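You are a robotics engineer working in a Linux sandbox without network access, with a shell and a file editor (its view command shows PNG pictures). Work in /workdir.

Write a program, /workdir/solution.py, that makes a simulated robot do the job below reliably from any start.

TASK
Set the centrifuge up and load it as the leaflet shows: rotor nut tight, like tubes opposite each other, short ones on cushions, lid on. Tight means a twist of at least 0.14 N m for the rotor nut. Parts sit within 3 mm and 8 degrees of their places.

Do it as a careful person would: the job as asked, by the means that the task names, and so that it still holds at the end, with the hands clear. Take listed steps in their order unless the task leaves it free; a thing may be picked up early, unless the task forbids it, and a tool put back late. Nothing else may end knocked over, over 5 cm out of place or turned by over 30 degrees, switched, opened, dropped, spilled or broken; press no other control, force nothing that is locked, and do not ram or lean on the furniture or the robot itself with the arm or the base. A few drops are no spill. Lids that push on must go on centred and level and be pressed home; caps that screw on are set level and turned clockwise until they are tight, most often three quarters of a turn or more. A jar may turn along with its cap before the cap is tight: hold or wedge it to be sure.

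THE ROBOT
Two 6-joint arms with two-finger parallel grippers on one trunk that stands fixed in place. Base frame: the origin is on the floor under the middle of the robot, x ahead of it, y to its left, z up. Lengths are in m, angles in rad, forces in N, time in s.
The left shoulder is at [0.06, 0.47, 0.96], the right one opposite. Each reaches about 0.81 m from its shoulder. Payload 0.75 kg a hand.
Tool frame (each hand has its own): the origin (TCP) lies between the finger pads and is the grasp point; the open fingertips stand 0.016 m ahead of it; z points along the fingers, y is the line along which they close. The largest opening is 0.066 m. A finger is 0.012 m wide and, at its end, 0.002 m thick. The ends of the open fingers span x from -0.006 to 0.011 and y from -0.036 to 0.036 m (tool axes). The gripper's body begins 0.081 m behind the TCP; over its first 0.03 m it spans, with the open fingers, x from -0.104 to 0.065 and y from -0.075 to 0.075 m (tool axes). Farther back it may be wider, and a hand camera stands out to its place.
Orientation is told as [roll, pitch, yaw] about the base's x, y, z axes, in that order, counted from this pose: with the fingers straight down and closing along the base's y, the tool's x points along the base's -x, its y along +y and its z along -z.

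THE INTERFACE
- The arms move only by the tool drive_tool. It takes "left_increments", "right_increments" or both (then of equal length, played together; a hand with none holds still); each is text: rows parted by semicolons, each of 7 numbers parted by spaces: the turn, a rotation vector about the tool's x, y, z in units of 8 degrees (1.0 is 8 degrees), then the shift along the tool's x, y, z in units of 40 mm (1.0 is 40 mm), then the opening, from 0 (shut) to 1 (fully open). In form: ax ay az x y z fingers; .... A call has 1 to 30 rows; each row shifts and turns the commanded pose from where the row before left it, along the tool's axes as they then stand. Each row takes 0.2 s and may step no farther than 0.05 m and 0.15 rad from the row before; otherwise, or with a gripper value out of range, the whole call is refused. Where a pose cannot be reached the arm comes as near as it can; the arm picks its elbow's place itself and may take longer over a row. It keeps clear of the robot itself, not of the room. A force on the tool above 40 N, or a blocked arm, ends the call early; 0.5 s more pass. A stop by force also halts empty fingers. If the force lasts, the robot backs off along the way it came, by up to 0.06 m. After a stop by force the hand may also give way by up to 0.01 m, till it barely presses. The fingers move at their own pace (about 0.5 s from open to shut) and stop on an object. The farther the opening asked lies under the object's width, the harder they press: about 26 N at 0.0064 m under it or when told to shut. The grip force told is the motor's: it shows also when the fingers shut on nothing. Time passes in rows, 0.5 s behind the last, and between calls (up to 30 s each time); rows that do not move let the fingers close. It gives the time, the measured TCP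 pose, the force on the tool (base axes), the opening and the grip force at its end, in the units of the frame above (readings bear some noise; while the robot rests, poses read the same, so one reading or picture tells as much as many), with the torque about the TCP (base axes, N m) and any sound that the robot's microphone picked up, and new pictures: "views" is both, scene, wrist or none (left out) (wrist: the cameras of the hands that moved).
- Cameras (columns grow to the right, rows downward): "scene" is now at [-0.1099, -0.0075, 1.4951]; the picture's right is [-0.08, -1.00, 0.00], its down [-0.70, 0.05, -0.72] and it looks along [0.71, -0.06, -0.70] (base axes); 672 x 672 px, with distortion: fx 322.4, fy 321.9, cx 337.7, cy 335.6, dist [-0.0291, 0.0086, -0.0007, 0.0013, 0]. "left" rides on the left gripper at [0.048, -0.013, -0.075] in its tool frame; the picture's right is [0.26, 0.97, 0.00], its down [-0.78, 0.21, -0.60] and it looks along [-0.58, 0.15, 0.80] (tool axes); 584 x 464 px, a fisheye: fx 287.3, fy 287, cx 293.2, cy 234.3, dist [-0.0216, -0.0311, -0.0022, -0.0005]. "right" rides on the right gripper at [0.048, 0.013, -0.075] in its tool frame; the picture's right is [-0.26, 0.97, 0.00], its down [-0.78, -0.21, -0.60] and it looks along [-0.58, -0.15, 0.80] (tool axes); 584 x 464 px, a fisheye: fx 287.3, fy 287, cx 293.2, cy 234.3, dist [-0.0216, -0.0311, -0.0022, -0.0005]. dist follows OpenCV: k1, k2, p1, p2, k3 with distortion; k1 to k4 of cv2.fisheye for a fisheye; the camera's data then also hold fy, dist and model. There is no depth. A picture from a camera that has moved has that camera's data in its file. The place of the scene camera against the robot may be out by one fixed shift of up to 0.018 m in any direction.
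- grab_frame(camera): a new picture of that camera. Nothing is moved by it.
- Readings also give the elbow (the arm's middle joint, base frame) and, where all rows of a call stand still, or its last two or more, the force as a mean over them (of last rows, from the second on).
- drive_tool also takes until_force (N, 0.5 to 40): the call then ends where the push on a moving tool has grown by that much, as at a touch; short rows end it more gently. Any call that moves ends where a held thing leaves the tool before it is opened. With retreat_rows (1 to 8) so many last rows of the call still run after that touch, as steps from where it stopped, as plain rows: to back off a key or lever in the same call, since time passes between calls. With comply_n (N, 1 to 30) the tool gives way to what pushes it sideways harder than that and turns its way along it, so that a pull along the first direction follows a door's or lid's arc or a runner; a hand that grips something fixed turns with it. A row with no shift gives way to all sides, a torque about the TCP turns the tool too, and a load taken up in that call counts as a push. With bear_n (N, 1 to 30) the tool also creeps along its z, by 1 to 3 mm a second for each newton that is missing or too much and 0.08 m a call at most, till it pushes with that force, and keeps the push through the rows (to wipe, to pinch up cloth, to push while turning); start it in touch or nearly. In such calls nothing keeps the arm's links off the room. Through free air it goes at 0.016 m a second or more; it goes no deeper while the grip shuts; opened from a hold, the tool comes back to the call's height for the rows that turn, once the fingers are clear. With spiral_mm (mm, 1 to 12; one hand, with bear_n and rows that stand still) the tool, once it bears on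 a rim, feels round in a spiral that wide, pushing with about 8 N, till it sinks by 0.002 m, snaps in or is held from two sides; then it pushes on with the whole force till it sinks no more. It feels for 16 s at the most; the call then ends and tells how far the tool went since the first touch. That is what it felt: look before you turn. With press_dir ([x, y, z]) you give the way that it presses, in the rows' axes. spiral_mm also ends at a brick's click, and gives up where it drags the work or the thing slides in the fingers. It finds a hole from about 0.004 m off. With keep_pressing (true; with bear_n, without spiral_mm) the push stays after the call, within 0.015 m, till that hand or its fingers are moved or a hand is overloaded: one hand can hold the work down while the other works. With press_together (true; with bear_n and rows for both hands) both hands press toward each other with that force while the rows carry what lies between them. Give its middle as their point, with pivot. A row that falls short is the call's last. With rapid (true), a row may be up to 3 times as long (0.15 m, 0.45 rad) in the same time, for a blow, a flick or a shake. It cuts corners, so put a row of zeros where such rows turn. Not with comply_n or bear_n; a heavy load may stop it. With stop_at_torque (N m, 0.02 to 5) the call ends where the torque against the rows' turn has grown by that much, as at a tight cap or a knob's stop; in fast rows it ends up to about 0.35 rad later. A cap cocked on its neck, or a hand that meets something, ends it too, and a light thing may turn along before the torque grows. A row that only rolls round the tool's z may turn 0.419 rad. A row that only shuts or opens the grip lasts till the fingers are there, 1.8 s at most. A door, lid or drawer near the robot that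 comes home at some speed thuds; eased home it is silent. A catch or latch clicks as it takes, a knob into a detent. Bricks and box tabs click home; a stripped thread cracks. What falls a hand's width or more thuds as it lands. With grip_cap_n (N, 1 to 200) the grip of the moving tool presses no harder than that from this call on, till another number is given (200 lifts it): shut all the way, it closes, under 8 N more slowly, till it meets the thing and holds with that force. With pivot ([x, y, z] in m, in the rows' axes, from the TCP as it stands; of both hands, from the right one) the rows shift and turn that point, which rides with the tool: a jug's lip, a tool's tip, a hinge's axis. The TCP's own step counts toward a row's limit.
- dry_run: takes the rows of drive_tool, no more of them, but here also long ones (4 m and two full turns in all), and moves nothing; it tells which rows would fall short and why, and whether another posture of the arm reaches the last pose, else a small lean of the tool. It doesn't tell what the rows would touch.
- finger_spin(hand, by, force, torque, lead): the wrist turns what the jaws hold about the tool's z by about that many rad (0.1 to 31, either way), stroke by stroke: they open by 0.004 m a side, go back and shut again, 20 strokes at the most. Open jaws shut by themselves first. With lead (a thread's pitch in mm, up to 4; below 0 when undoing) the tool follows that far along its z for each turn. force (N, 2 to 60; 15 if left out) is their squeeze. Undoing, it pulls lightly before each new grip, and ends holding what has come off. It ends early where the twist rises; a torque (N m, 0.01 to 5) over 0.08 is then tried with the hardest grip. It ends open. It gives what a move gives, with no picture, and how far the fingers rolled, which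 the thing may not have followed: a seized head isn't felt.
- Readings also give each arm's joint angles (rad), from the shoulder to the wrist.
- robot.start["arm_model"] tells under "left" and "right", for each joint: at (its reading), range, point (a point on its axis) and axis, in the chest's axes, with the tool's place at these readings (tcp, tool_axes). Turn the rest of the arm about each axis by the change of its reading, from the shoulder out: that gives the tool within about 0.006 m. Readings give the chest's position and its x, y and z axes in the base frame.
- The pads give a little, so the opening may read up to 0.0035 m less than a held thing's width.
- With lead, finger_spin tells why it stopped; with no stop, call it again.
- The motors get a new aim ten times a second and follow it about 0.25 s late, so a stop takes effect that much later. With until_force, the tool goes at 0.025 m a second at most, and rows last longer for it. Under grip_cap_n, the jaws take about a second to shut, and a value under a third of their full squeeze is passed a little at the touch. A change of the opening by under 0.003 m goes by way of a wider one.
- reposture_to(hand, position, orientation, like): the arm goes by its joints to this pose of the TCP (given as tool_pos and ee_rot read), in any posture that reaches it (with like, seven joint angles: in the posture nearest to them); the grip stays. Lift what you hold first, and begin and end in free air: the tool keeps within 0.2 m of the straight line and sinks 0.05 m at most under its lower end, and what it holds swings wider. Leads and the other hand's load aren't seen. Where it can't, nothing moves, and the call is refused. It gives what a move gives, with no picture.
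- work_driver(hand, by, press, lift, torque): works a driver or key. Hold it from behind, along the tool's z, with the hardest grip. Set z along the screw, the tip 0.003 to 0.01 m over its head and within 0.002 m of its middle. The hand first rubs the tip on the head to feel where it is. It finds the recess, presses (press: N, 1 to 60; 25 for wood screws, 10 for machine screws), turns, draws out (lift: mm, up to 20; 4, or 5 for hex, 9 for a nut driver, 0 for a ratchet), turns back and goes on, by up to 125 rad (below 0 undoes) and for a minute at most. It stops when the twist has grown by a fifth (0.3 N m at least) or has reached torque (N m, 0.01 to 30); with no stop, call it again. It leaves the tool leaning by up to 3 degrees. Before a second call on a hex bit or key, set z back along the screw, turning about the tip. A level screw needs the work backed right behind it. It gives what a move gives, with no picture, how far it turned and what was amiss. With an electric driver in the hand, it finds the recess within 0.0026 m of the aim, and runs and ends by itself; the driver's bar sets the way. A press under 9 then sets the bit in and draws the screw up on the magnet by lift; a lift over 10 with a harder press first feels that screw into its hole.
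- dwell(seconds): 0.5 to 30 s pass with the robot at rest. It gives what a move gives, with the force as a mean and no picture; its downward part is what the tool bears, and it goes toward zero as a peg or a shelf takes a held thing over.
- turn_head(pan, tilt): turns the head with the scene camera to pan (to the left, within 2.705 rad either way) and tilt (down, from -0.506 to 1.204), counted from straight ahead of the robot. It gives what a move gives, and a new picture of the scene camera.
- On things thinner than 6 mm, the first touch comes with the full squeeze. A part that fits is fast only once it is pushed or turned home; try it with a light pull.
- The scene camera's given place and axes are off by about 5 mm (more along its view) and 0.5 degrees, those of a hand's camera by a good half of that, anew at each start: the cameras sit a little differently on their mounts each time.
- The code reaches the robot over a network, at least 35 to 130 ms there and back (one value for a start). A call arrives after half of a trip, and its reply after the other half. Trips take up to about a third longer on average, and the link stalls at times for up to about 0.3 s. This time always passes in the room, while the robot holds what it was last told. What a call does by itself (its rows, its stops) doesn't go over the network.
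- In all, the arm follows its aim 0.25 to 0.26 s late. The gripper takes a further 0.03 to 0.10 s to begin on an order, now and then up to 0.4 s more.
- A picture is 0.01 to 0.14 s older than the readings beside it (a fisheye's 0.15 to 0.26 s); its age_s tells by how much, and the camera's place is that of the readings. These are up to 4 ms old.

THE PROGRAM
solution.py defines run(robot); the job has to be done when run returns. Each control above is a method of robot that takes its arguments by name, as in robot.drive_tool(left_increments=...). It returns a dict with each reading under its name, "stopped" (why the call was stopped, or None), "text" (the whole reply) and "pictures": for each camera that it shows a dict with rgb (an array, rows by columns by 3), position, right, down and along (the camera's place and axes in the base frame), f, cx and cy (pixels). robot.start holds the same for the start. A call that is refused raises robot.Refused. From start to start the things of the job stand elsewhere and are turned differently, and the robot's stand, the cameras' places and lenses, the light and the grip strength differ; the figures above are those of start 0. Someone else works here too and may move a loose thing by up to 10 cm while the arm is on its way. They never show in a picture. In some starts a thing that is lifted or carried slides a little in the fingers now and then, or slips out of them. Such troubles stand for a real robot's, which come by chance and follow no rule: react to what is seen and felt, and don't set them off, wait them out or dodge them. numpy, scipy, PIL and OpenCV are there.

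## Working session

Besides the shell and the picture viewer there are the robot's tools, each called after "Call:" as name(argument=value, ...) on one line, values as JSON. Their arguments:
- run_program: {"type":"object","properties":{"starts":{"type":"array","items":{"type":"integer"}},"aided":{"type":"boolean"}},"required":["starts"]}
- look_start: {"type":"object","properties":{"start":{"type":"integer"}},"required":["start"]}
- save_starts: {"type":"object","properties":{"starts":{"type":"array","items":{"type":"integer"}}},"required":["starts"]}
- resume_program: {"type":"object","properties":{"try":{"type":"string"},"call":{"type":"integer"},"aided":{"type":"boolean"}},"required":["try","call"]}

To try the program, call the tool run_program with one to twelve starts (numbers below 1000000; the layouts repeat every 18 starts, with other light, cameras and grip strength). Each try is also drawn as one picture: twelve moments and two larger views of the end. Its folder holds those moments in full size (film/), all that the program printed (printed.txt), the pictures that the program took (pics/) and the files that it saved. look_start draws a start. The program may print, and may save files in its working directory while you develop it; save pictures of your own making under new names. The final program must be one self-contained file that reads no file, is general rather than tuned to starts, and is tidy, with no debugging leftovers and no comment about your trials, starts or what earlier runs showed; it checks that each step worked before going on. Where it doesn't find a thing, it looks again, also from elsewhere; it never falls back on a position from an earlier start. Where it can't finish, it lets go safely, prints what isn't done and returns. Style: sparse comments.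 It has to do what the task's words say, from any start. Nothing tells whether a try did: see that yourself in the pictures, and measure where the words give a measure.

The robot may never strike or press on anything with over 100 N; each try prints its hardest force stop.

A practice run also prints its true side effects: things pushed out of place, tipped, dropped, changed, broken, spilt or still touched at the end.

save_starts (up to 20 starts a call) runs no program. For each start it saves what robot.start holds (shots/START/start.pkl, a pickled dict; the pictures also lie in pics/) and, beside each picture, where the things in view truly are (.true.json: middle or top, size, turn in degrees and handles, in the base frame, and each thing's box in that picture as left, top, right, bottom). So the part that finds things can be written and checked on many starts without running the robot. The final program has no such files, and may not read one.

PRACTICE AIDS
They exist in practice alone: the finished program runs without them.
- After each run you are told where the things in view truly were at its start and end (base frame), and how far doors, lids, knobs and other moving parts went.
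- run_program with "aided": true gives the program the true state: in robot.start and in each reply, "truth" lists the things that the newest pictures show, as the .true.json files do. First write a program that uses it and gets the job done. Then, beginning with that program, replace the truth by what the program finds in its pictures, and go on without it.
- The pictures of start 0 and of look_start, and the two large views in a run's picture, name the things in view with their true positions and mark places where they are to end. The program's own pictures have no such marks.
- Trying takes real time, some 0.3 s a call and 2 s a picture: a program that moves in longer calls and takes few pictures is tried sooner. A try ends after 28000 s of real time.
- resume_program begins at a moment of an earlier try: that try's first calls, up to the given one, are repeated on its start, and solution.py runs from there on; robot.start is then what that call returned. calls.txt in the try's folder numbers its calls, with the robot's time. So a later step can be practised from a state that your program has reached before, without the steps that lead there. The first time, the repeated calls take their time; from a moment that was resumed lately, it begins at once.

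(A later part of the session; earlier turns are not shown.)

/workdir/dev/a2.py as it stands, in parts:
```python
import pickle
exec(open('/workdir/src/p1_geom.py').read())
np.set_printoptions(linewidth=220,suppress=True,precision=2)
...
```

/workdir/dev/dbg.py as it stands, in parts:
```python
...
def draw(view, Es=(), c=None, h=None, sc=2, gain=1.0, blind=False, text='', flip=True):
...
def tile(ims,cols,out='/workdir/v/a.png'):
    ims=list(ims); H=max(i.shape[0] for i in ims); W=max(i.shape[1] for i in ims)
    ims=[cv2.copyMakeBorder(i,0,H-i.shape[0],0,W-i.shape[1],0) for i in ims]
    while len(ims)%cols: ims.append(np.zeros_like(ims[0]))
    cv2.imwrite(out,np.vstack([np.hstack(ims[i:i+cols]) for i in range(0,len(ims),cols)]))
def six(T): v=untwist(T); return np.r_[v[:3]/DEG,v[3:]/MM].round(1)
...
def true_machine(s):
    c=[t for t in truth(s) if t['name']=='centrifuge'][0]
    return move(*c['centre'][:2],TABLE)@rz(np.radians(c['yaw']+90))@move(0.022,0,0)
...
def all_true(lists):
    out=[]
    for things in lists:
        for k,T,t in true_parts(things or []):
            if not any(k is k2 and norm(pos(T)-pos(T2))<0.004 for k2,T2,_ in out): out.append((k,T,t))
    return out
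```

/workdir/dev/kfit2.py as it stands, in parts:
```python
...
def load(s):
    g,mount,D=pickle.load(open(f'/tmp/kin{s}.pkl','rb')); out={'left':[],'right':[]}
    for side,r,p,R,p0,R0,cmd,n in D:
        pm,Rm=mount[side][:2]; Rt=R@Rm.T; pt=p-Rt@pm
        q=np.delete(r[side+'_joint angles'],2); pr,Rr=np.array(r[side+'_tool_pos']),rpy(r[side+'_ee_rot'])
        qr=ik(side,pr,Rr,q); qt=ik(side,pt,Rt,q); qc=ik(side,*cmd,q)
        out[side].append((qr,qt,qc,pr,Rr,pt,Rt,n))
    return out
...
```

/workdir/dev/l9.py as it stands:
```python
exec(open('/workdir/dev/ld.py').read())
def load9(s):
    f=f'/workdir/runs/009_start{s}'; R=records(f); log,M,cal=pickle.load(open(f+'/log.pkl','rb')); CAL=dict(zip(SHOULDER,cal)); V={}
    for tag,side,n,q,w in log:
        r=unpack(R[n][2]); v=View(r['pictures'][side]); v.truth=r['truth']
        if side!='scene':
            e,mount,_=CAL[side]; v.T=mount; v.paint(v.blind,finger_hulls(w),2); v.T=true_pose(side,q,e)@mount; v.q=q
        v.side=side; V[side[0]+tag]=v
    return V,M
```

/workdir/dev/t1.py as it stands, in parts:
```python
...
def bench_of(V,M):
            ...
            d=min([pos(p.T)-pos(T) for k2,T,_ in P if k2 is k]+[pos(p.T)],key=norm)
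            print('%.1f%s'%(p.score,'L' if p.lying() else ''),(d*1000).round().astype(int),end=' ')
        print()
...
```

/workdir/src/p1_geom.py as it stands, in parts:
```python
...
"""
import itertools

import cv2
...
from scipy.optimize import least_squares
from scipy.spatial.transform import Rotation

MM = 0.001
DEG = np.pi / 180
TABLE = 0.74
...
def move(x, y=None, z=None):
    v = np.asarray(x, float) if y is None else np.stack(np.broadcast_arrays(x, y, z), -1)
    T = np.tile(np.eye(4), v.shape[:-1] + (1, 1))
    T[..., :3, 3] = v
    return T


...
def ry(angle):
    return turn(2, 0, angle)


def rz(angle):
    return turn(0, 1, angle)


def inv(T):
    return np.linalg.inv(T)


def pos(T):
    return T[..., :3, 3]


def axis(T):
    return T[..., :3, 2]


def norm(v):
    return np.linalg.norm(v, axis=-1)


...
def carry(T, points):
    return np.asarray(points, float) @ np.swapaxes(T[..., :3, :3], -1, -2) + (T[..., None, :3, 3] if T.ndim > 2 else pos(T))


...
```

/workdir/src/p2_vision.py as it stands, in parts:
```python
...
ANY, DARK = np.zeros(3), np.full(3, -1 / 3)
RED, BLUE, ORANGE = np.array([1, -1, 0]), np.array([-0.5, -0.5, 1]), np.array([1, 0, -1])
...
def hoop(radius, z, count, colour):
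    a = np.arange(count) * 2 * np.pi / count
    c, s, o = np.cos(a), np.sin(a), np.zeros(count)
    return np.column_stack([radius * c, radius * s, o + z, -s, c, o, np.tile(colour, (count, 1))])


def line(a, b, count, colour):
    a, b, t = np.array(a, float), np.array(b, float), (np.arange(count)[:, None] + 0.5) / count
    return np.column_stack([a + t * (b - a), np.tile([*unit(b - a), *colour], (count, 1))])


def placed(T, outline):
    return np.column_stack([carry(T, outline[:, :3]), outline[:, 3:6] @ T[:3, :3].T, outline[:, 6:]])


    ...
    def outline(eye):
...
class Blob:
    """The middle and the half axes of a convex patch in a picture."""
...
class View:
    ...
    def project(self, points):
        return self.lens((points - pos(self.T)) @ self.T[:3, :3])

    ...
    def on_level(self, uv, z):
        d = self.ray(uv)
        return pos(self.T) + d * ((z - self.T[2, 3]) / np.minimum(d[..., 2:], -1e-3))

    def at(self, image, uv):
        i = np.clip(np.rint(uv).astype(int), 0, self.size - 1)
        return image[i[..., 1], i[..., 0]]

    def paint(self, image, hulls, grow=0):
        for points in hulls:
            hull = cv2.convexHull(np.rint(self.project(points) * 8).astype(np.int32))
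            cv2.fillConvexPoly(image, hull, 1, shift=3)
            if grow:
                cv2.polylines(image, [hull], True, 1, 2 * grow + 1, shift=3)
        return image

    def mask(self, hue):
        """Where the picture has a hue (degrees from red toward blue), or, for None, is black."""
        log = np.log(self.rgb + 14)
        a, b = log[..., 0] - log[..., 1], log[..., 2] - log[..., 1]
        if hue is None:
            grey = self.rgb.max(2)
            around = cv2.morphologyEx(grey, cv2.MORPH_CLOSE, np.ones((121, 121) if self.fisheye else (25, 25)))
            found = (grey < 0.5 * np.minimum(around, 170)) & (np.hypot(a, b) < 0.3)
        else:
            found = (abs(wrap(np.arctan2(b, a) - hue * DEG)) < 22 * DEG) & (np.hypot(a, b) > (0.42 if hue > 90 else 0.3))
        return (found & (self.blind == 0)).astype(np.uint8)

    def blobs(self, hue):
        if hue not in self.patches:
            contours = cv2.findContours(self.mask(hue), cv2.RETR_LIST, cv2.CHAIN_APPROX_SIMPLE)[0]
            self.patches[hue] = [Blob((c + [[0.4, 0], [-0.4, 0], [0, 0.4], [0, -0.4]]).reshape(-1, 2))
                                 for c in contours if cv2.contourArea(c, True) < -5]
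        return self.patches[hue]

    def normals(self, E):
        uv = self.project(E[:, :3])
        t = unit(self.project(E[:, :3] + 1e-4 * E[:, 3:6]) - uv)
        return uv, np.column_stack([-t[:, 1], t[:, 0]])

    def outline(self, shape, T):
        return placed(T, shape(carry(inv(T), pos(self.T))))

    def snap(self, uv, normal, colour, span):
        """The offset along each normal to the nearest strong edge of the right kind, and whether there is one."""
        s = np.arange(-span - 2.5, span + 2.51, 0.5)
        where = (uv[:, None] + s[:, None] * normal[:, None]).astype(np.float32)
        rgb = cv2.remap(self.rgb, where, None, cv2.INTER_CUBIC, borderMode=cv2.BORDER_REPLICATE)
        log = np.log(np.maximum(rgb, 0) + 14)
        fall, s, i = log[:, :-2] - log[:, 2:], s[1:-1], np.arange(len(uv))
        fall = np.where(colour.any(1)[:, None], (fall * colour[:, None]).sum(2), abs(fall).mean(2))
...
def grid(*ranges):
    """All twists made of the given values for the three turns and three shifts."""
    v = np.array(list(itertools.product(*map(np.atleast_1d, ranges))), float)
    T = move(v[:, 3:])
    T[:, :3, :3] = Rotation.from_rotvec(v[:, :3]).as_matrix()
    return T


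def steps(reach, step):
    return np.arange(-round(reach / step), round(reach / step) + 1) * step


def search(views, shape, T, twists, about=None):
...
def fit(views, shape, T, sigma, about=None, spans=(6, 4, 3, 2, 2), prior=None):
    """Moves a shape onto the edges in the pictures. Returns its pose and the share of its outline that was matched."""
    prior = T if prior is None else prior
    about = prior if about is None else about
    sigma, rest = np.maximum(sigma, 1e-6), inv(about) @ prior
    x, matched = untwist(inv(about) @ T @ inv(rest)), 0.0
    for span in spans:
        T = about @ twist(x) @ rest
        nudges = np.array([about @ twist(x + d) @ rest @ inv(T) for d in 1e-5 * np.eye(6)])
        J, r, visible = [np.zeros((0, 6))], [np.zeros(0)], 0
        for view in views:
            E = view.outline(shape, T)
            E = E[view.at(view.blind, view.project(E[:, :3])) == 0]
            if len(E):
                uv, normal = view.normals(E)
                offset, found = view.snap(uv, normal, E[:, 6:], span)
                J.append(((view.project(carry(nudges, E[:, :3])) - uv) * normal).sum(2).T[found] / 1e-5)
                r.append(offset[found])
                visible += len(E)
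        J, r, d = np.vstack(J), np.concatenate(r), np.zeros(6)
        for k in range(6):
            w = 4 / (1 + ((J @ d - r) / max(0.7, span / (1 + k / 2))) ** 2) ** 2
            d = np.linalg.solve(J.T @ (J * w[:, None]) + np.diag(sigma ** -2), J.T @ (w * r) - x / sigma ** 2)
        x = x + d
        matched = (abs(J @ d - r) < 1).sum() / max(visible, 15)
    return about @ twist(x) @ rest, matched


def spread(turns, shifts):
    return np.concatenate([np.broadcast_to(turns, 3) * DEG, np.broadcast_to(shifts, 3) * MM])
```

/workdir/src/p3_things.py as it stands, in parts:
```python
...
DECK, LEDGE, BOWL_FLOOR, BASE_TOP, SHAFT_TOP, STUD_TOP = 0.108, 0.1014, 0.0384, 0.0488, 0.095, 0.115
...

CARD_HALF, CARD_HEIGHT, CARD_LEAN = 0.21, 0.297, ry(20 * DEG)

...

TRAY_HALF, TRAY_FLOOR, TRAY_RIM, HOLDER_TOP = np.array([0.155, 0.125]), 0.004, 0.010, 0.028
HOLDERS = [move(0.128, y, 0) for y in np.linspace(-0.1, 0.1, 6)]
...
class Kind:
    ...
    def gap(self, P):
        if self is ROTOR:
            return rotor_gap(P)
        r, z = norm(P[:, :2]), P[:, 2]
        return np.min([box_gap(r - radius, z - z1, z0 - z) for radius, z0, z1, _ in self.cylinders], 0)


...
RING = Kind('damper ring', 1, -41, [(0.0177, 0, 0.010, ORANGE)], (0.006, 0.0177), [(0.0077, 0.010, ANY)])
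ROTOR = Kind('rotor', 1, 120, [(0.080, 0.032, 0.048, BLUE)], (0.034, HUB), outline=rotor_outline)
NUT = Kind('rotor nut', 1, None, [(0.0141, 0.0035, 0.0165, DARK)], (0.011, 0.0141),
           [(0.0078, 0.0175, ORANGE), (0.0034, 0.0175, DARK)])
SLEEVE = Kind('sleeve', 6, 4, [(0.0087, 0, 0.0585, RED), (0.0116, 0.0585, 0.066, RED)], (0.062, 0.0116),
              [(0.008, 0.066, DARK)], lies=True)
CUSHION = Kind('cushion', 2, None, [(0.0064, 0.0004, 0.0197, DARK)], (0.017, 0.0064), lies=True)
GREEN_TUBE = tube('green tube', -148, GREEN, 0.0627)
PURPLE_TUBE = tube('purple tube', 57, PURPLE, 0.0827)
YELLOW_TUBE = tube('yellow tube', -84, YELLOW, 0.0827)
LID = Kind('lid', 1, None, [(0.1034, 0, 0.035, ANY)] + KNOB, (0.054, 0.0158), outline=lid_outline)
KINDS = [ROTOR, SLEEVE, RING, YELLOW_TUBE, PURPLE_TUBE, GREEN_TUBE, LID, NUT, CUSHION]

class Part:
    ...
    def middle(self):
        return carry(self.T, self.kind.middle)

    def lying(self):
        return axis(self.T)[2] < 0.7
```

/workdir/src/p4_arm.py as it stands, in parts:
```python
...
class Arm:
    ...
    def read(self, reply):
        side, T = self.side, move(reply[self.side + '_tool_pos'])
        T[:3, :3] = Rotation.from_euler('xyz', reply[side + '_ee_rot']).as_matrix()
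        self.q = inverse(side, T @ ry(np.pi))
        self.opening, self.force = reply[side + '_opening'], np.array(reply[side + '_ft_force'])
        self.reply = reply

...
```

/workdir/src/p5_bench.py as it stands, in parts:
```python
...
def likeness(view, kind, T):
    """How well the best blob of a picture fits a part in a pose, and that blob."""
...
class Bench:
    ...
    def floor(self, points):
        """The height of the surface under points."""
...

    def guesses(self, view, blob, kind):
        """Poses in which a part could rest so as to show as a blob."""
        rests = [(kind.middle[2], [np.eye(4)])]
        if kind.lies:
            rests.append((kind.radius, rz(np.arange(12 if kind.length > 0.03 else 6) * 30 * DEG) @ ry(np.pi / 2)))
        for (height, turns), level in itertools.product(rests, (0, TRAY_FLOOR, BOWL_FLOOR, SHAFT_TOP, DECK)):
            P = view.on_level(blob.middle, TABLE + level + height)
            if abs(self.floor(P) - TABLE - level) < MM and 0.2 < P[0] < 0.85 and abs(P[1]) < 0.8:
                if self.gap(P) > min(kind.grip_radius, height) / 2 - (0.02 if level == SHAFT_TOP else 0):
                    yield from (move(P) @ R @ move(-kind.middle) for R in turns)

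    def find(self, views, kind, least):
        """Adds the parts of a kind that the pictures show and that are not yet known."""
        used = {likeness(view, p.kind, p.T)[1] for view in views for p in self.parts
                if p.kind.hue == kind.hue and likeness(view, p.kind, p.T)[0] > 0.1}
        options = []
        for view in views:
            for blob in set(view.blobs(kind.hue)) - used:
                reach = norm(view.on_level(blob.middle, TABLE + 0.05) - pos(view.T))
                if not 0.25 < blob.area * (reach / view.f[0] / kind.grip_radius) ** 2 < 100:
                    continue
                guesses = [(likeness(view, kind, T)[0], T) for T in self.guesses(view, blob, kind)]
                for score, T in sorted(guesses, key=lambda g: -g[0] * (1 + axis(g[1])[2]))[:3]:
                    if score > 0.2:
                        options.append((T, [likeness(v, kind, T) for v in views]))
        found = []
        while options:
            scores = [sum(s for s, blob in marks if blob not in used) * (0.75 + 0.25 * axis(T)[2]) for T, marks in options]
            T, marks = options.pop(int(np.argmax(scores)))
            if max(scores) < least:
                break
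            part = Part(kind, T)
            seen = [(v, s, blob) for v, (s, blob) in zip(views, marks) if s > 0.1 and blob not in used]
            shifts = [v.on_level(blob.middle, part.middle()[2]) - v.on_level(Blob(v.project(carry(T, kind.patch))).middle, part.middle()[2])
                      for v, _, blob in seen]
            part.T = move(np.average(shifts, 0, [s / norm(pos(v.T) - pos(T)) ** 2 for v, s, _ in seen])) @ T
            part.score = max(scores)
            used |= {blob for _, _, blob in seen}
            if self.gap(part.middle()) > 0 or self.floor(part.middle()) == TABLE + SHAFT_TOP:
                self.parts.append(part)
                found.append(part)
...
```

View /workdir/v/b.png

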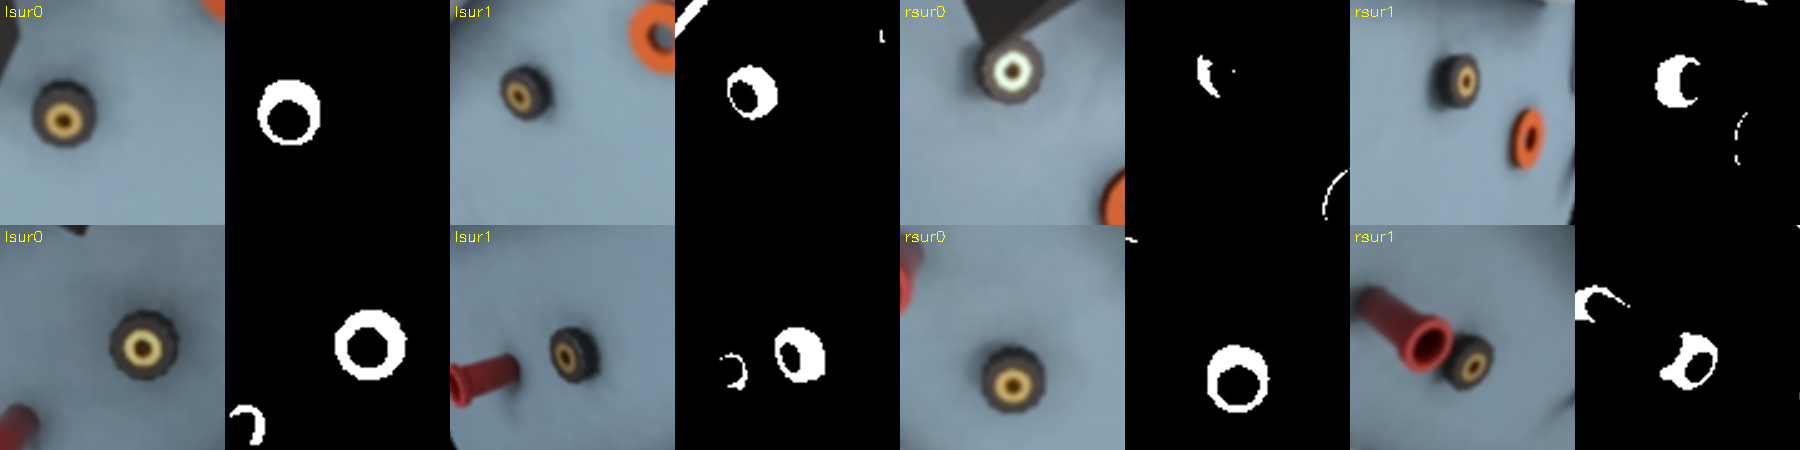

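```bash
cd /workdir; cat > /tmp/a.py <<'E'
__name__='x'
exec(open('/workdir/dev/t1.py').read())
def tray2(ro,ri):
    def f(eye):
        corners = [[x * TRAY_HALF[0], y * TRAY_HALF[1], TRAY_RIM] for x, y in ((-1, -1), (1, -1), (1, 1), (-1, 1))]
        h=np.vstack([hoop(ri,HOLDER_TOP,14,DARK)])
        return np.vstack([line(corners[i], corners[(i + 1) % 4], 40, ORANGE) for i in range(4)]+[placed(T,h) for T in HOLDERS])
    return f
ims=[]
for s in (27,33,35):
    V,M=load9(s); B=bench_of(V,M); print(s,six(M),six(true_machine(s%18)))
    for k,v in V.items():
        if k[1:4]!='sur': continue
        i=int(k[0]=='r'); sh=tray2(0,(0.0099,0.0078)[i]); T=B.trays[i]
        S=search([v],sh,T,grid(0,0,steps(0.03,0.015),steps(0.014,0.002),steps(0.014,0.002),steps(0.008,0.004)))
        S,m=fit([v],sh,S,spread(2,10),prior=T); n=(v.at(v.blind,v.project(v.outline(sh,S)[:,:3]))==0).sum()
        print('  ',k,round(m,2),n,six(S))
        if s==27 and k in('lsur4','lsur1','rsur4'): ims.append(draw(v,[v.outline(sh,S)],sc=1.2))
tile(ims,3)
E
python3 /tmp/a.py
```

```text
27 [   0.     0.     2.9  430.3 -138.9  740. ] [   0.     0.     3.   427.  -141.8  740. ]
   lsur0 0.86 152 [ -0.5  -0.2   0.3 433.6 157.6 742.9]
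   lsur1 0.91 135 [  0.3   0.4   0.1 432.3 159.6 743.4]
   lsur2 0.94 105 [ -0.5   0.4   0.2 429.8 158.7 742.1]
   lsur3 0.87 183 [  0.4   0.4   0.1 430.3 158.5 741.8]
   lsur4 0.9 154 [  0.1   0.    0.1 432.6 157.9 744.1]
   rsur0 0.76 190 [  -0.2   -0.5    0.4  437.4 -411.1  747.4]
   rsur1 0.8 136 [   0.1   -0.3    0.   436.7 -411.9  745. ]
   rsur2 0.96 47 [  -0.2   -0.2    0.1  436.1 -407.8  740.6]
   rsur3 0.98 108 [   0.6   -0.4    0.2  438.  -409.4  745.5]
   rsur4 0.7 215 [   0.7   -0.4    0.2  437.6 -410.8  745.5]
33 [  0.    0.    0.  461.  -29.8 740. ] [  0.   0.   0. 457. -25. 740.]
   lsur0 0.95 162 [ -0.6  -0.4  -0.3 420.3 244.7 742.2]
   lsur1 0.94 125 [  0.3  -0.3  -0.4 419.8 245.2 742.8]
   lsur2 0.81 100 [ -0.5  -0.2  -0.2 419.4 244.5 743. ]
   lsur3 0.85 142 [ -0.1  -0.3  -0.2 421.  243.4 743.8]
   lsur4 0.82 182 [  0.1  -0.2  -0.3 420.7 242.9 744.7]
   rsur0 0.67 176 [   0.8    0.1   -4.8  430.3 -300.5  750.7]
   rsur1 0.79 129 [   1.     0.4   -4.7  427.4 -304.1  744.2]
   rsur2 0.75 102 [   1.1   -1.5   -4.9  428.3 -300.3  740.3]
   rsur3 0.88 131 [   0.5    0.3   -4.5  427.1 -301.7  746.4]
   rsur4 0.72 186 [   0.6   -0.3   -4.6  427.8 -304.5  744.9]
35 [  0.    0.   -5.7 437.1  69.8 740. ] [  0.    0.   -6.  438.9  72.7 740. ]
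   lsur0 0.93 190 [ -0.3  -0.4  -0.1 431.  352.7 744. ]
   lsur1 0.96 125 [  0.4  -0.3   0.  430.4 353.  744.1]
   lsur2 1.0 59 [ -0.    0.1  -0.1 430.1 352.6 745.6]
   lsur3 0.92 131 [  1.4   1.1  -0.2 432.3 352.7 742.5]
   lsur4 0.91 204 [  0.2  -0.2  -0.1 432.  351.9 744.5]
   rsur0 0.68 161 [   0.6   -1.2   -0.3  430.4 -213.1  742.8]
   rsur1 0.73 132 [  -1.7   -0.9    0.4  427.6 -219.7  733.6]
   rsur2 0.68 98 [  -1.1   -0.2   -0.1  428.5 -216.7  744.3]
   rsur3 0.71 144 [  -0.8    0.9    0.3  426.2 -216.3  740.5]
   rsur4 0.65 171 [  -0.2   -0.2   -0.2  429.5 -217.6  740. ]
```

View /workdir/v/a.png

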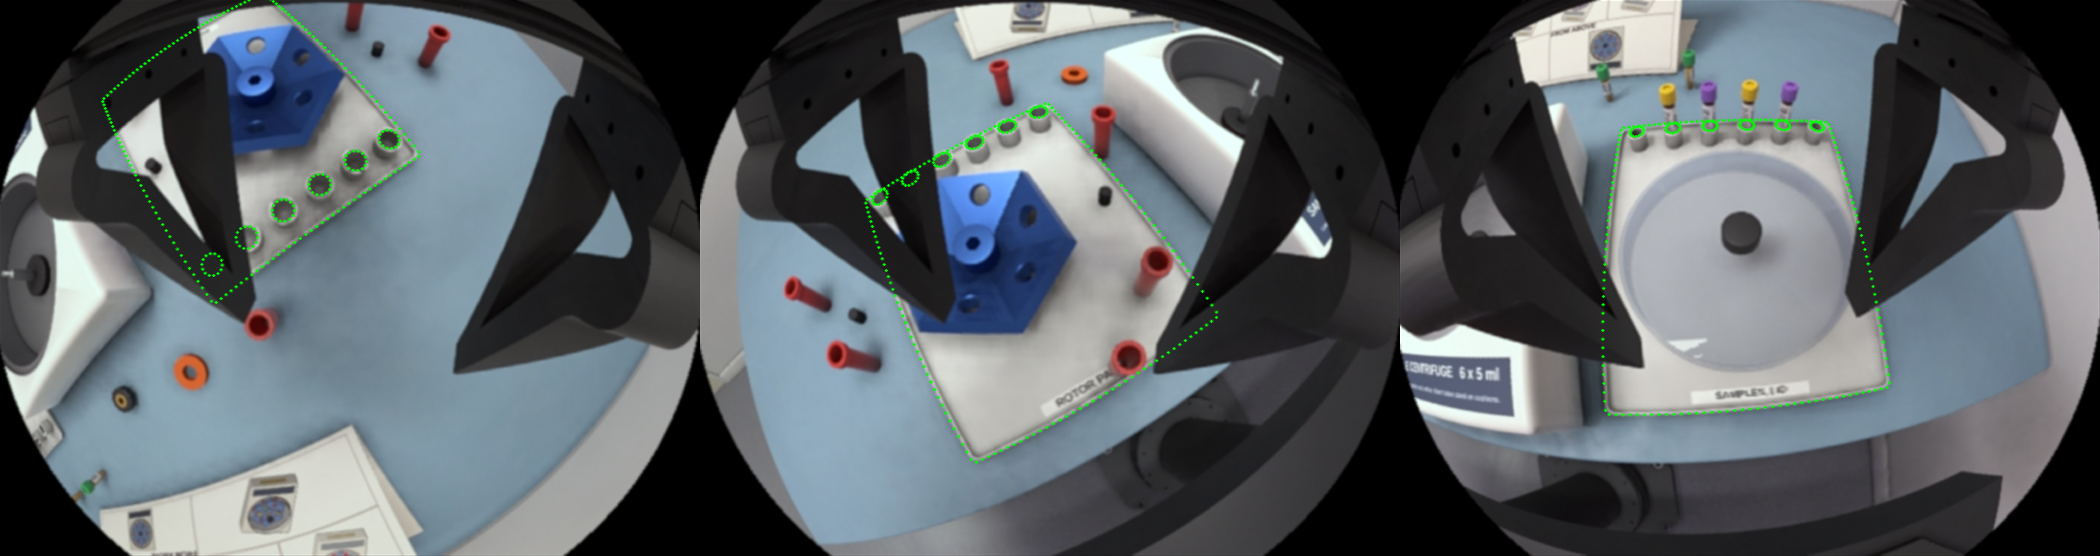

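```bash
cd /workdir; cat > /tmp/a.py <<'E'
__name__='x'
exec(open('/workdir/dev/t1.py').read())
ims=[]
for s in (27,33,35):
    V,M=load9(s); B=bench_of(V,M)
    for k in ('lsur4','lsur1'):
        v=V[k]; ims.append(draw(v,sc=0.85,text=k))
        log=np.log(v.rgb+14); a=log[...,0]-log[...,1]
        v.rgb=np.dstack([v.mask(4)*155.+100*(a>0.15),v.mask(None)*255.,v.mask(120)*255.]); ims.append(draw(v,sc=0.85))
tile(ims,4)
E
python3 /tmp/a.py
```

```text
(no output)
```

View /workdir/v/a.png

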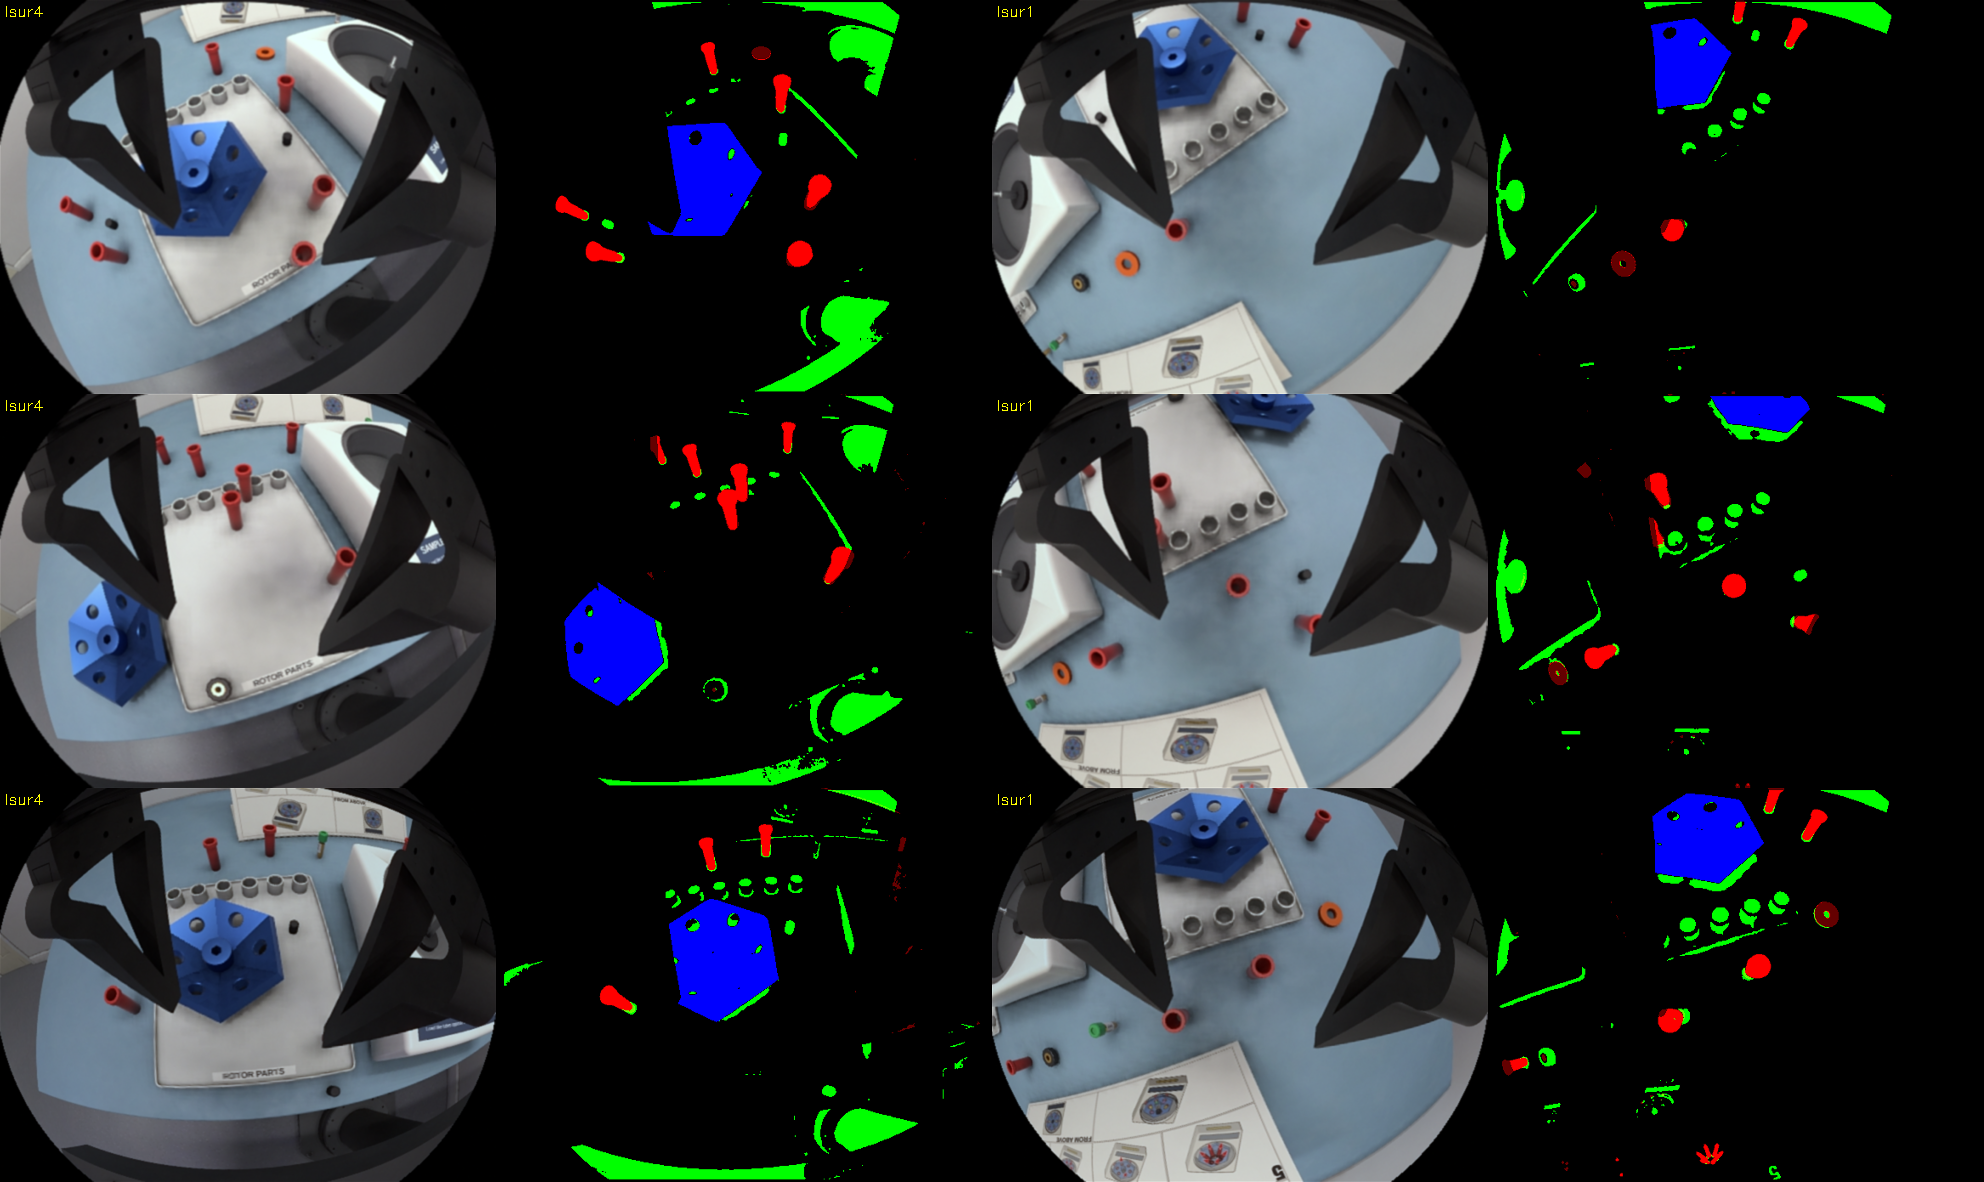

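```bash
cd /workdir; python3 - <<'E'
s=open('src/p2_vision.py').read()
a=s.index("    def mask(self, hue):"); b=s.index("    def normals(self, E):")
s=s[:a]+'''    def mask(self, hue):
        """Where the picture has a hue (in degrees from red toward blue) or, for None, is black."""
        log = np.log(self.rgb + 14)
        strength, angle = cv2.cartToPolar(log[..., 0] - log[..., 1], log[..., 2] - log[..., 1])
        if hue is None:
            grey, width = cv2.max(cv2.max(self.rgb[..., 0], self.rgb[..., 1]), self.rgb[..., 2]), 31 if self.fisheye else 7
            around = cv2.morphologyEx(cv2.resize(grey, None, fx=0.25, fy=0.25), cv2.MORPH_CLOSE, np.ones((width, width)))
            grey = grey / np.clip(cv2.resize(around, tuple(self.size)), 1, 170)
            found = (grey < 0.5) & (strength < 0.3) & (self.blind == 0)
            labels = cv2.connectedComponents(found.astype(np.uint8))[1]
            return (np.bincount(labels[found & (grey < 0.36)], minlength=labels.max() + 1) > 1)[labels]
        return (np.cos(angle - hue * DEG) > np.cos(22 * DEG)) & (strength > (0.42 if hue > 90 else 0.27)) & (self.blind == 0)

    def blobs(self, hue):
        if hue not in self.patches:
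            contours = cv2.findContours(self.mask(hue).astype(np.uint8), cv2.RETR_LIST, cv2.CHAIN_APPROX_SIMPLE)[0]
            self.patches[hue] = [Blob((c + [[0.4, 0], [-0.4, 0], [0, 0.4], [0, -0.4]]).reshape(-1, 2))
                                 for c in contours if cv2.contourArea(c, True) < -5]
        return self.patches[hue]

'''+s[b:]
s=s.replace('''    def outline(self, shape, T):
        return placed(T, shape(carry(inv(T), pos(self.T))))
''','''    def outline(self, shape, T):
        E = placed(T, shape(carry(inv(T), pos(self.T))))
        return E[self.at(self.blind, self.project(E[:, :3])) == 0]

    def without(self, hulls):
        """The same picture, blind where some things stand in the way."""
        view = copy.copy(self)
        view.blind, view.slopes, view.patches = self.paint(self.blind.copy(), hulls, 2), None, {}
        return view
''')
s=s.replace("            E = E[view.at(view.blind, view.project(E[:, :3])) == 0]\n","")
open('src/p2_vision.py','w').write(s)
s=open('src/p1_geom.py').read()
s=s.replace("import itertools\n","import copy\nimport itertools\n")
s=s.replace("from scipy.spatial.transform import Rotation","from scipy.spatial.distance import cdist\nfrom scipy.spatial.transform import Rotation")
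open('src/p1_geom.py','w').write(s)
s=open('src/p3_things.py').read()
s=s.replace("KINDS = [ROTOR, SLEEVE, RING, YELLOW_TUBE, PURPLE_TUBE, GREEN_TUBE, LID, NUT, CUSHION]","KINDS = [ROTOR, SLEEVE, RING, LID, NUT, YELLOW_TUBE, PURPLE_TUBE, GREEN_TUBE, CUSHION]")
s=s.replace("np.array([0.155, 0.125]), 0.004","np.array([0.156, 0.126]), 0.004")
s=s.replace("CARD_HALF, CARD_HEIGHT, CARD_LEAN = 0.21, 0.297, ry(20 * DEG)","CARD_HALF, CARD_HEIGHT, CARD_LEAN = 0.21, 0.312, ry(20 * DEG)")
s+='''
    def hulls(self):
        return [carry(self.T, hull) for hull in self.kind.hulls]
'''
open('src/p3_things.py','w').write(s)
s=open('src/p5_bench.py').read()
a=s.index("    def guesses(")
s=s[:a]+'''    def guesses(self, view, blob, kind):
        """Poses in which a part could rest so as to show as a blob."""
        rests = [(kind.middle[2], [np.eye(4)])]
        if kind.lies:
            rests.append((kind.radius, rz(np.arange(12 if kind.length > 0.03 else 6) * 30 * DEG) @ ry(np.pi / 2)))
        for (height, turns), level in itertools.product(rests, (0, TRAY_FLOOR, BOWL_FLOOR, SHAFT_TOP, DECK)):
            P = view.on_level(blob.middle, TABLE + level + height)
            size = blob.area * (norm(P - pos(view.T)) / view.f[0]) ** 2 / (np.ptp(kind.patch[:, 0]) * np.ptp(kind.patch, axis=0)[1:])
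            if (size.max() > 0.4 and size.min() < 2 and abs(self.floor(P) - TABLE - level) < MM and 0.23 < P[0] < 0.85
                    and (level == SHAFT_TOP or self.gap(P) > min(kind.grip_radius, height) / 2)):
                for R in turns:
                    T = move(P) @ R @ move(-kind.middle)
                    yield move(P - view.on_level(Blob(view.project(carry(T, kind.patch))).middle, P[2])) @ T

    def find(self, views, kind, least):
        """Adds the parts of a kind that the pictures show and that are not yet known."""
        known = [likeness(view, p.kind, p.T) for view in views for p in self.parts if p.kind.hue == kind.hue]
        used, options, found = {blob for score, blob in known if score > 0.1}, [], []
        for view in views:
            for blob in view.blobs(kind.hue):
                guesses = [] if blob in used else [(likeness(view, kind, T)[0], T) for T in self.guesses(view, blob, kind)]
                guesses.sort(key=lambda guess: -guess[0] * (1 + axis(guess[1])[2]))
                options += [(T, [likeness(v, kind, T) for v in views]) for score, T in guesses[:3] if score > 0.25]
        while options:
            scores = [sum(s for s, blob in marks if blob not in used) * (0.75 + 0.25 * axis(T)[2]) for T, marks in options]
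            T, marks = options.pop(int(np.argmax(scores)))
            surplus = sum(p.kind is kind for p in self.parts) >= kind.count
            if max(scores) < least * (1 + 0.1 * len(views) * surplus):
                break
            part = Part(kind, T)
            seen = [(v, blob) for v, (s, blob) in zip(views, marks) if s > 0.1 and blob not in used]
            used |= {blob for _, blob in seen}
            matched = self.refine(sorted((v for v, _ in seen), key=lambda v: norm(pos(v.T) - pos(T)))[:3], part, 6 * MM)
            part.score = max(scores), matched  #D
            if self.gap(part.middle()) > 2 * MM or self.floor(part.middle()) == TABLE + SHAFT_TOP:
                self.parts.append(part)
                found.append(part)
        return found

    def refine(self, views, part, reach):
        """Fits a resting part to pictures. Returns the share of its outline that was matched."""
        kind, about, shifts = part.kind, move(part.middle()), steps(reach, max(reach / 6, 1.5 * MM))
        if part.lying():
            part.T = search(views, kind.outline, part.T, grid(0, 0, steps(np.pi, 0.1), shifts[::2], shifts[::2], 0), about)
        turns = steps(0.52, 0.08) if kind is ROTOR else 0
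        T = search(views, kind.outline, part.T, grid(0, 0, turns, shifts, shifts, 0), about)
        sway = 5 if kind is ROTOR or part.lying() else 1.5
        part.T, matched = fit(views, kind.outline, T, spread([sway, sway, 10], [5, 5, 1.5]), move(carry(T, kind.middle)))
        return matched
'''
open('src/p5_bench.py','w').write(s)
s=open('dev/t1.py').read()
s=s.replace("'%.1f%s'%(p.score,","'%.1f/%.2f%s'%(*p.score,")
open('dev/t1.py','w').write(s)
E
python3 dev/t1.py
```

```text
27 fixed 8.594141960144043 [   0.     0.    -6.9  738.  -146.9  740. ] [array([ -0. ,  -0. ,   0.7, 432.9, 157.9, 740. ]), array([   0. ,   -0. ,    0. ,  438.4, -410.3,  740. ])]
rotor 1.5: 3.4/0.59 [-3  3  5] 
sleeve 5.2: 9.5/0.54 [-6  0  4] 5.1/0.64 [-3  3  5] 3.8/0.75 [-3  4  5] 3.4/0.62 [-1 -2  4] 2.5/0.62 [-2  4  3] 2.3/0.43 [-3  3  4] 
damper ring 0.8: 6.1/0.62 [-2  4  6] 
lid 2.8: 10.4/0.71 [ 416 -410  749] 
rotor nut 1.7: 2.9/0.57 [ 607 -122  745] 
yellow tube 1.5: 9.0/0.68 [3 8 5] 8.8/0.64 [-1  7  3] 
purple tube 1.3: 8.9/0.57 [5 7 4] 8.5/0.64 [0 5 4] 
green tube 2.0: 8.7/0.72 [  11 -105    6] 7.1/0.64 [3 7 3] 
cushion 4.1: 5.9/0.79 [0 2 7] 3.6/0.62 [-4  4  3] 
33 fixed 7.19156289100647 [  0.    0.  -13.8 738.   18.2 740. ] [array([ -0. ,  -0. ,  -0.1, 421.5, 243.9, 740. ]), array([  -0. ,   -0. ,   -4.6,  428.8, -303.3,  740. ])]
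rotor 1.8: 4.5/0.88 [ 6 -4  4] 
sleeve 4.8: 6.5/0.82 [ 4 -5  6] 5.0/0.63 [ 4 -5  5] 4.3/0.78 [ 3 -6  7] 4.1/0.72 [ 1 -7  5] 3.6/0.87 [ 4 -6  4] 3.3/0.75 [ 4 -8  2] 
damper ring 0.5: 3.5/0.81 [ 1 -5  6] 
lid 2.5: 5.3/0.60 [ 387 -306  748] 
rotor nut 1.3: 2.0/0.86 [285 319 748] 
yellow tube 1.6: 9.2/0.59 [-1  0  2] 7.8/0.57 [0 0 2] 
purple tube 1.2: 9.6/0.56 [-1 -2  2] 7.3/0.62 [ -3 -10   3] 
green tube 1.7: 8.3/0.72 [-1 -4  2] 6.5/0.65 [ 1 -6  4] 
cushion 4.0: 4.9/0.88 [ 4 -6  5] 2.0/0.89 [ 4 -2  5] 
35 fixed 7.849522352218628 [  0.    0.    1.7 730.  125.8 740. ] [array([ -0. ,  -0. ,   0. , 435.1, 351.1, 740. ]), array([   0. ,   -0. ,   -0.1,  429.8, -217.8,  740. ])]
rotor 1.7: 5.7/0.86 [-4 -3  6] 
sleeve 4.9: 8.5/0.88 [-5 -4  7] 8.3/0.87 [-5 -4  5] 5.1/0.74 [-5  0  9] 2.1/0.87 [-4 -3  7] 2.1/0.82 [-3 -2  5] 1.8/0.80 [-4 -4  3] 
damper ring 0.6: 6.6/1.00 [-4 -3  7] 
lid 3.2: 5.1/0.57 [ 410 -217  747] 
rotor nut 2.4: 4.3/0.77 [655  63 752] 
yellow tube 1.9: 11.1/0.60 [-7 -7  1] 8.2/0.59 [-6 -5  2] 
purple tube 1.4: 9.6/0.57 [-8 -1  2] 6.4/0.55 [-10  -6  -1] 
green tube 1.5: 8.2/0.64 [-3 -5  4] 5.4/0.68 [ -84 -580    2] 
cushion 7.8: 5.6/0.94 [-3 -3  6] 3.5/0.97 [-3 -2  5] 
```

```bash
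cd /workdir; cat > /tmp/a.py <<'E'
__name__='x'
exec(open('/workdir/dev/t1.py').read())
ims=[]
for s in (27,33,35):
    V,M=load9(s); log,_,cal=pickle.load(open(f'runs/009_start{s}/log.pkl','rb'))
    print(s,[ (e[18:]*1000).round(1) for e,_,_ in cal],[ (e[15:18]*1000).round(1) for e,_,_ in cal])
    vs=[]
    for side,(e,m,sg) in zip('lr',cal):
        for i,(q,C) in enumerate(sg): V[f'{side}cal{i}'].T=M@C; vs.append(V[f'{side}cal{i}'])
    P=all_true([v.truth for v in V.values()]); D=M@inv(true_machine(s%18))
    for k,T,t in P:
        T=move(pos(D@T))
        if k is ROTOR: continue
        use=[v for v in vs if len(v.outline(k.outline,T))>25 and likeness(v,k,T)[0]>0.15]
        if len(use)<3: continue
        S=search(use,k.outline,T,grid(0,0,0,steps(0.006,0.002),steps(0.006,0.002),steps(0.01,0.002)))
        S,m=fit(use,k.outline,S,spread(0.5,10),move(carry(T,k.middle))); print('  ',k.name,len(use),round(m,2),((pos(S)-pos(T))*1000).round(1))
    box=np.vstack([line([a[0]-0.023,a[1],z],[b[0]-0.023,b[1],z],25,ANY) for z in (0,DECK) for a,b in zip([(-.145,-.12),(.145,-.12),(.145,.12),(-.145,.12)],[(.145,-.12),(.145,.12),(-.145,.12),(-.145,-.12)])])
    for k in ('lsur4','rsur4','lsur0'): ims.append(draw(V[k],[placed(M,box)],sc=1.1))
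tile(ims[:6],3)
E
python3 /tmp/a.py
```

```text
27 [array([-0. , -3.5,  3.8]), array([0.1, 3.5, 4.4])] [array([-0.6,  0.3, -0.1]), array([ 0.7,  0. , -0.3])]
   sleeve 3 0.84 [-3.4 -2.5  7.6]
   yellow tube 7 0.58 [-8.8  3.6  8. ]
   purple tube 8 0.61 [-7.5  7.8  7.9]
   sleeve 6 0.82 [-4.   0.2  7.3]
   green tube 4 0.74 [-2.9  1.9  6.8]
   yellow tube 7 0.65 [-9.6  5.1  9.3]
   purple tube 7 0.59 [-8.3  4.5  6.6]
   sleeve 5 0.68 [-3.6 -0.4  5.8]
   cushion 5 0.92 [-3.7 -1.8  6.9]
33 [array([-0.1, -3.2,  3.6]), array([0.1, 3.2, 3.9])] [array([-0.9, -0.7, -0.8]), array([-1.2,  0.6, -1.5])]
   sleeve 4 0.77 [-0.1 -0.8  7. ]
   yellow tube 9 0.63 [-9.4  5.2  7.8]
   purple tube 7 0.59 [-9.2  5.4  4.6]
   cushion 4 0.93 [-0.5 -2.4  6.9]
   green tube 4 0.52 [-3.4 -1.   5.5]
   yellow tube 7 0.65 [-10.5   2.6   8. ]
   sleeve 5 0.83 [ 0.2 -1.3  8.4]
   purple tube 8 0.61 [-11.1   6.2   7.7]
   sleeve 4 0.85 [-1.  -1.9  7.3]
   green tube 6 0.77 [-4.9  2.4  6.1]
35 [array([ 0.1, -1.8,  4.7]), array([-0.1,  1.8,  3.1])] [array([-0.8,  0.1, -0. ]), array([0.4, 0.6, 0.3])]
   damper ring 7 0.78 [-2.8 -6.4  9.5]
   sleeve 5 0.86 [-1.5 -1.2  7. ]
   yellow tube 9 0.65 [-10.6   2.    7.4]
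   purple tube 6 0.6 [-8.8  6.1  6.8]
   cushion 3 0.99 [-2.4 -2.   8.3]
   green tube 4 0.79 [-3.3 -1.8  6.7]
   sleeve 8 0.83 [-1.2 -1.7  7. ]
   yellow tube 7 0.68 [-10.    2.3   7.3]
   purple tube 7 0.64 [-10.6   2.1   6.9]
   sleeve 4 0.8 [-4.8 -0.   7. ]
```

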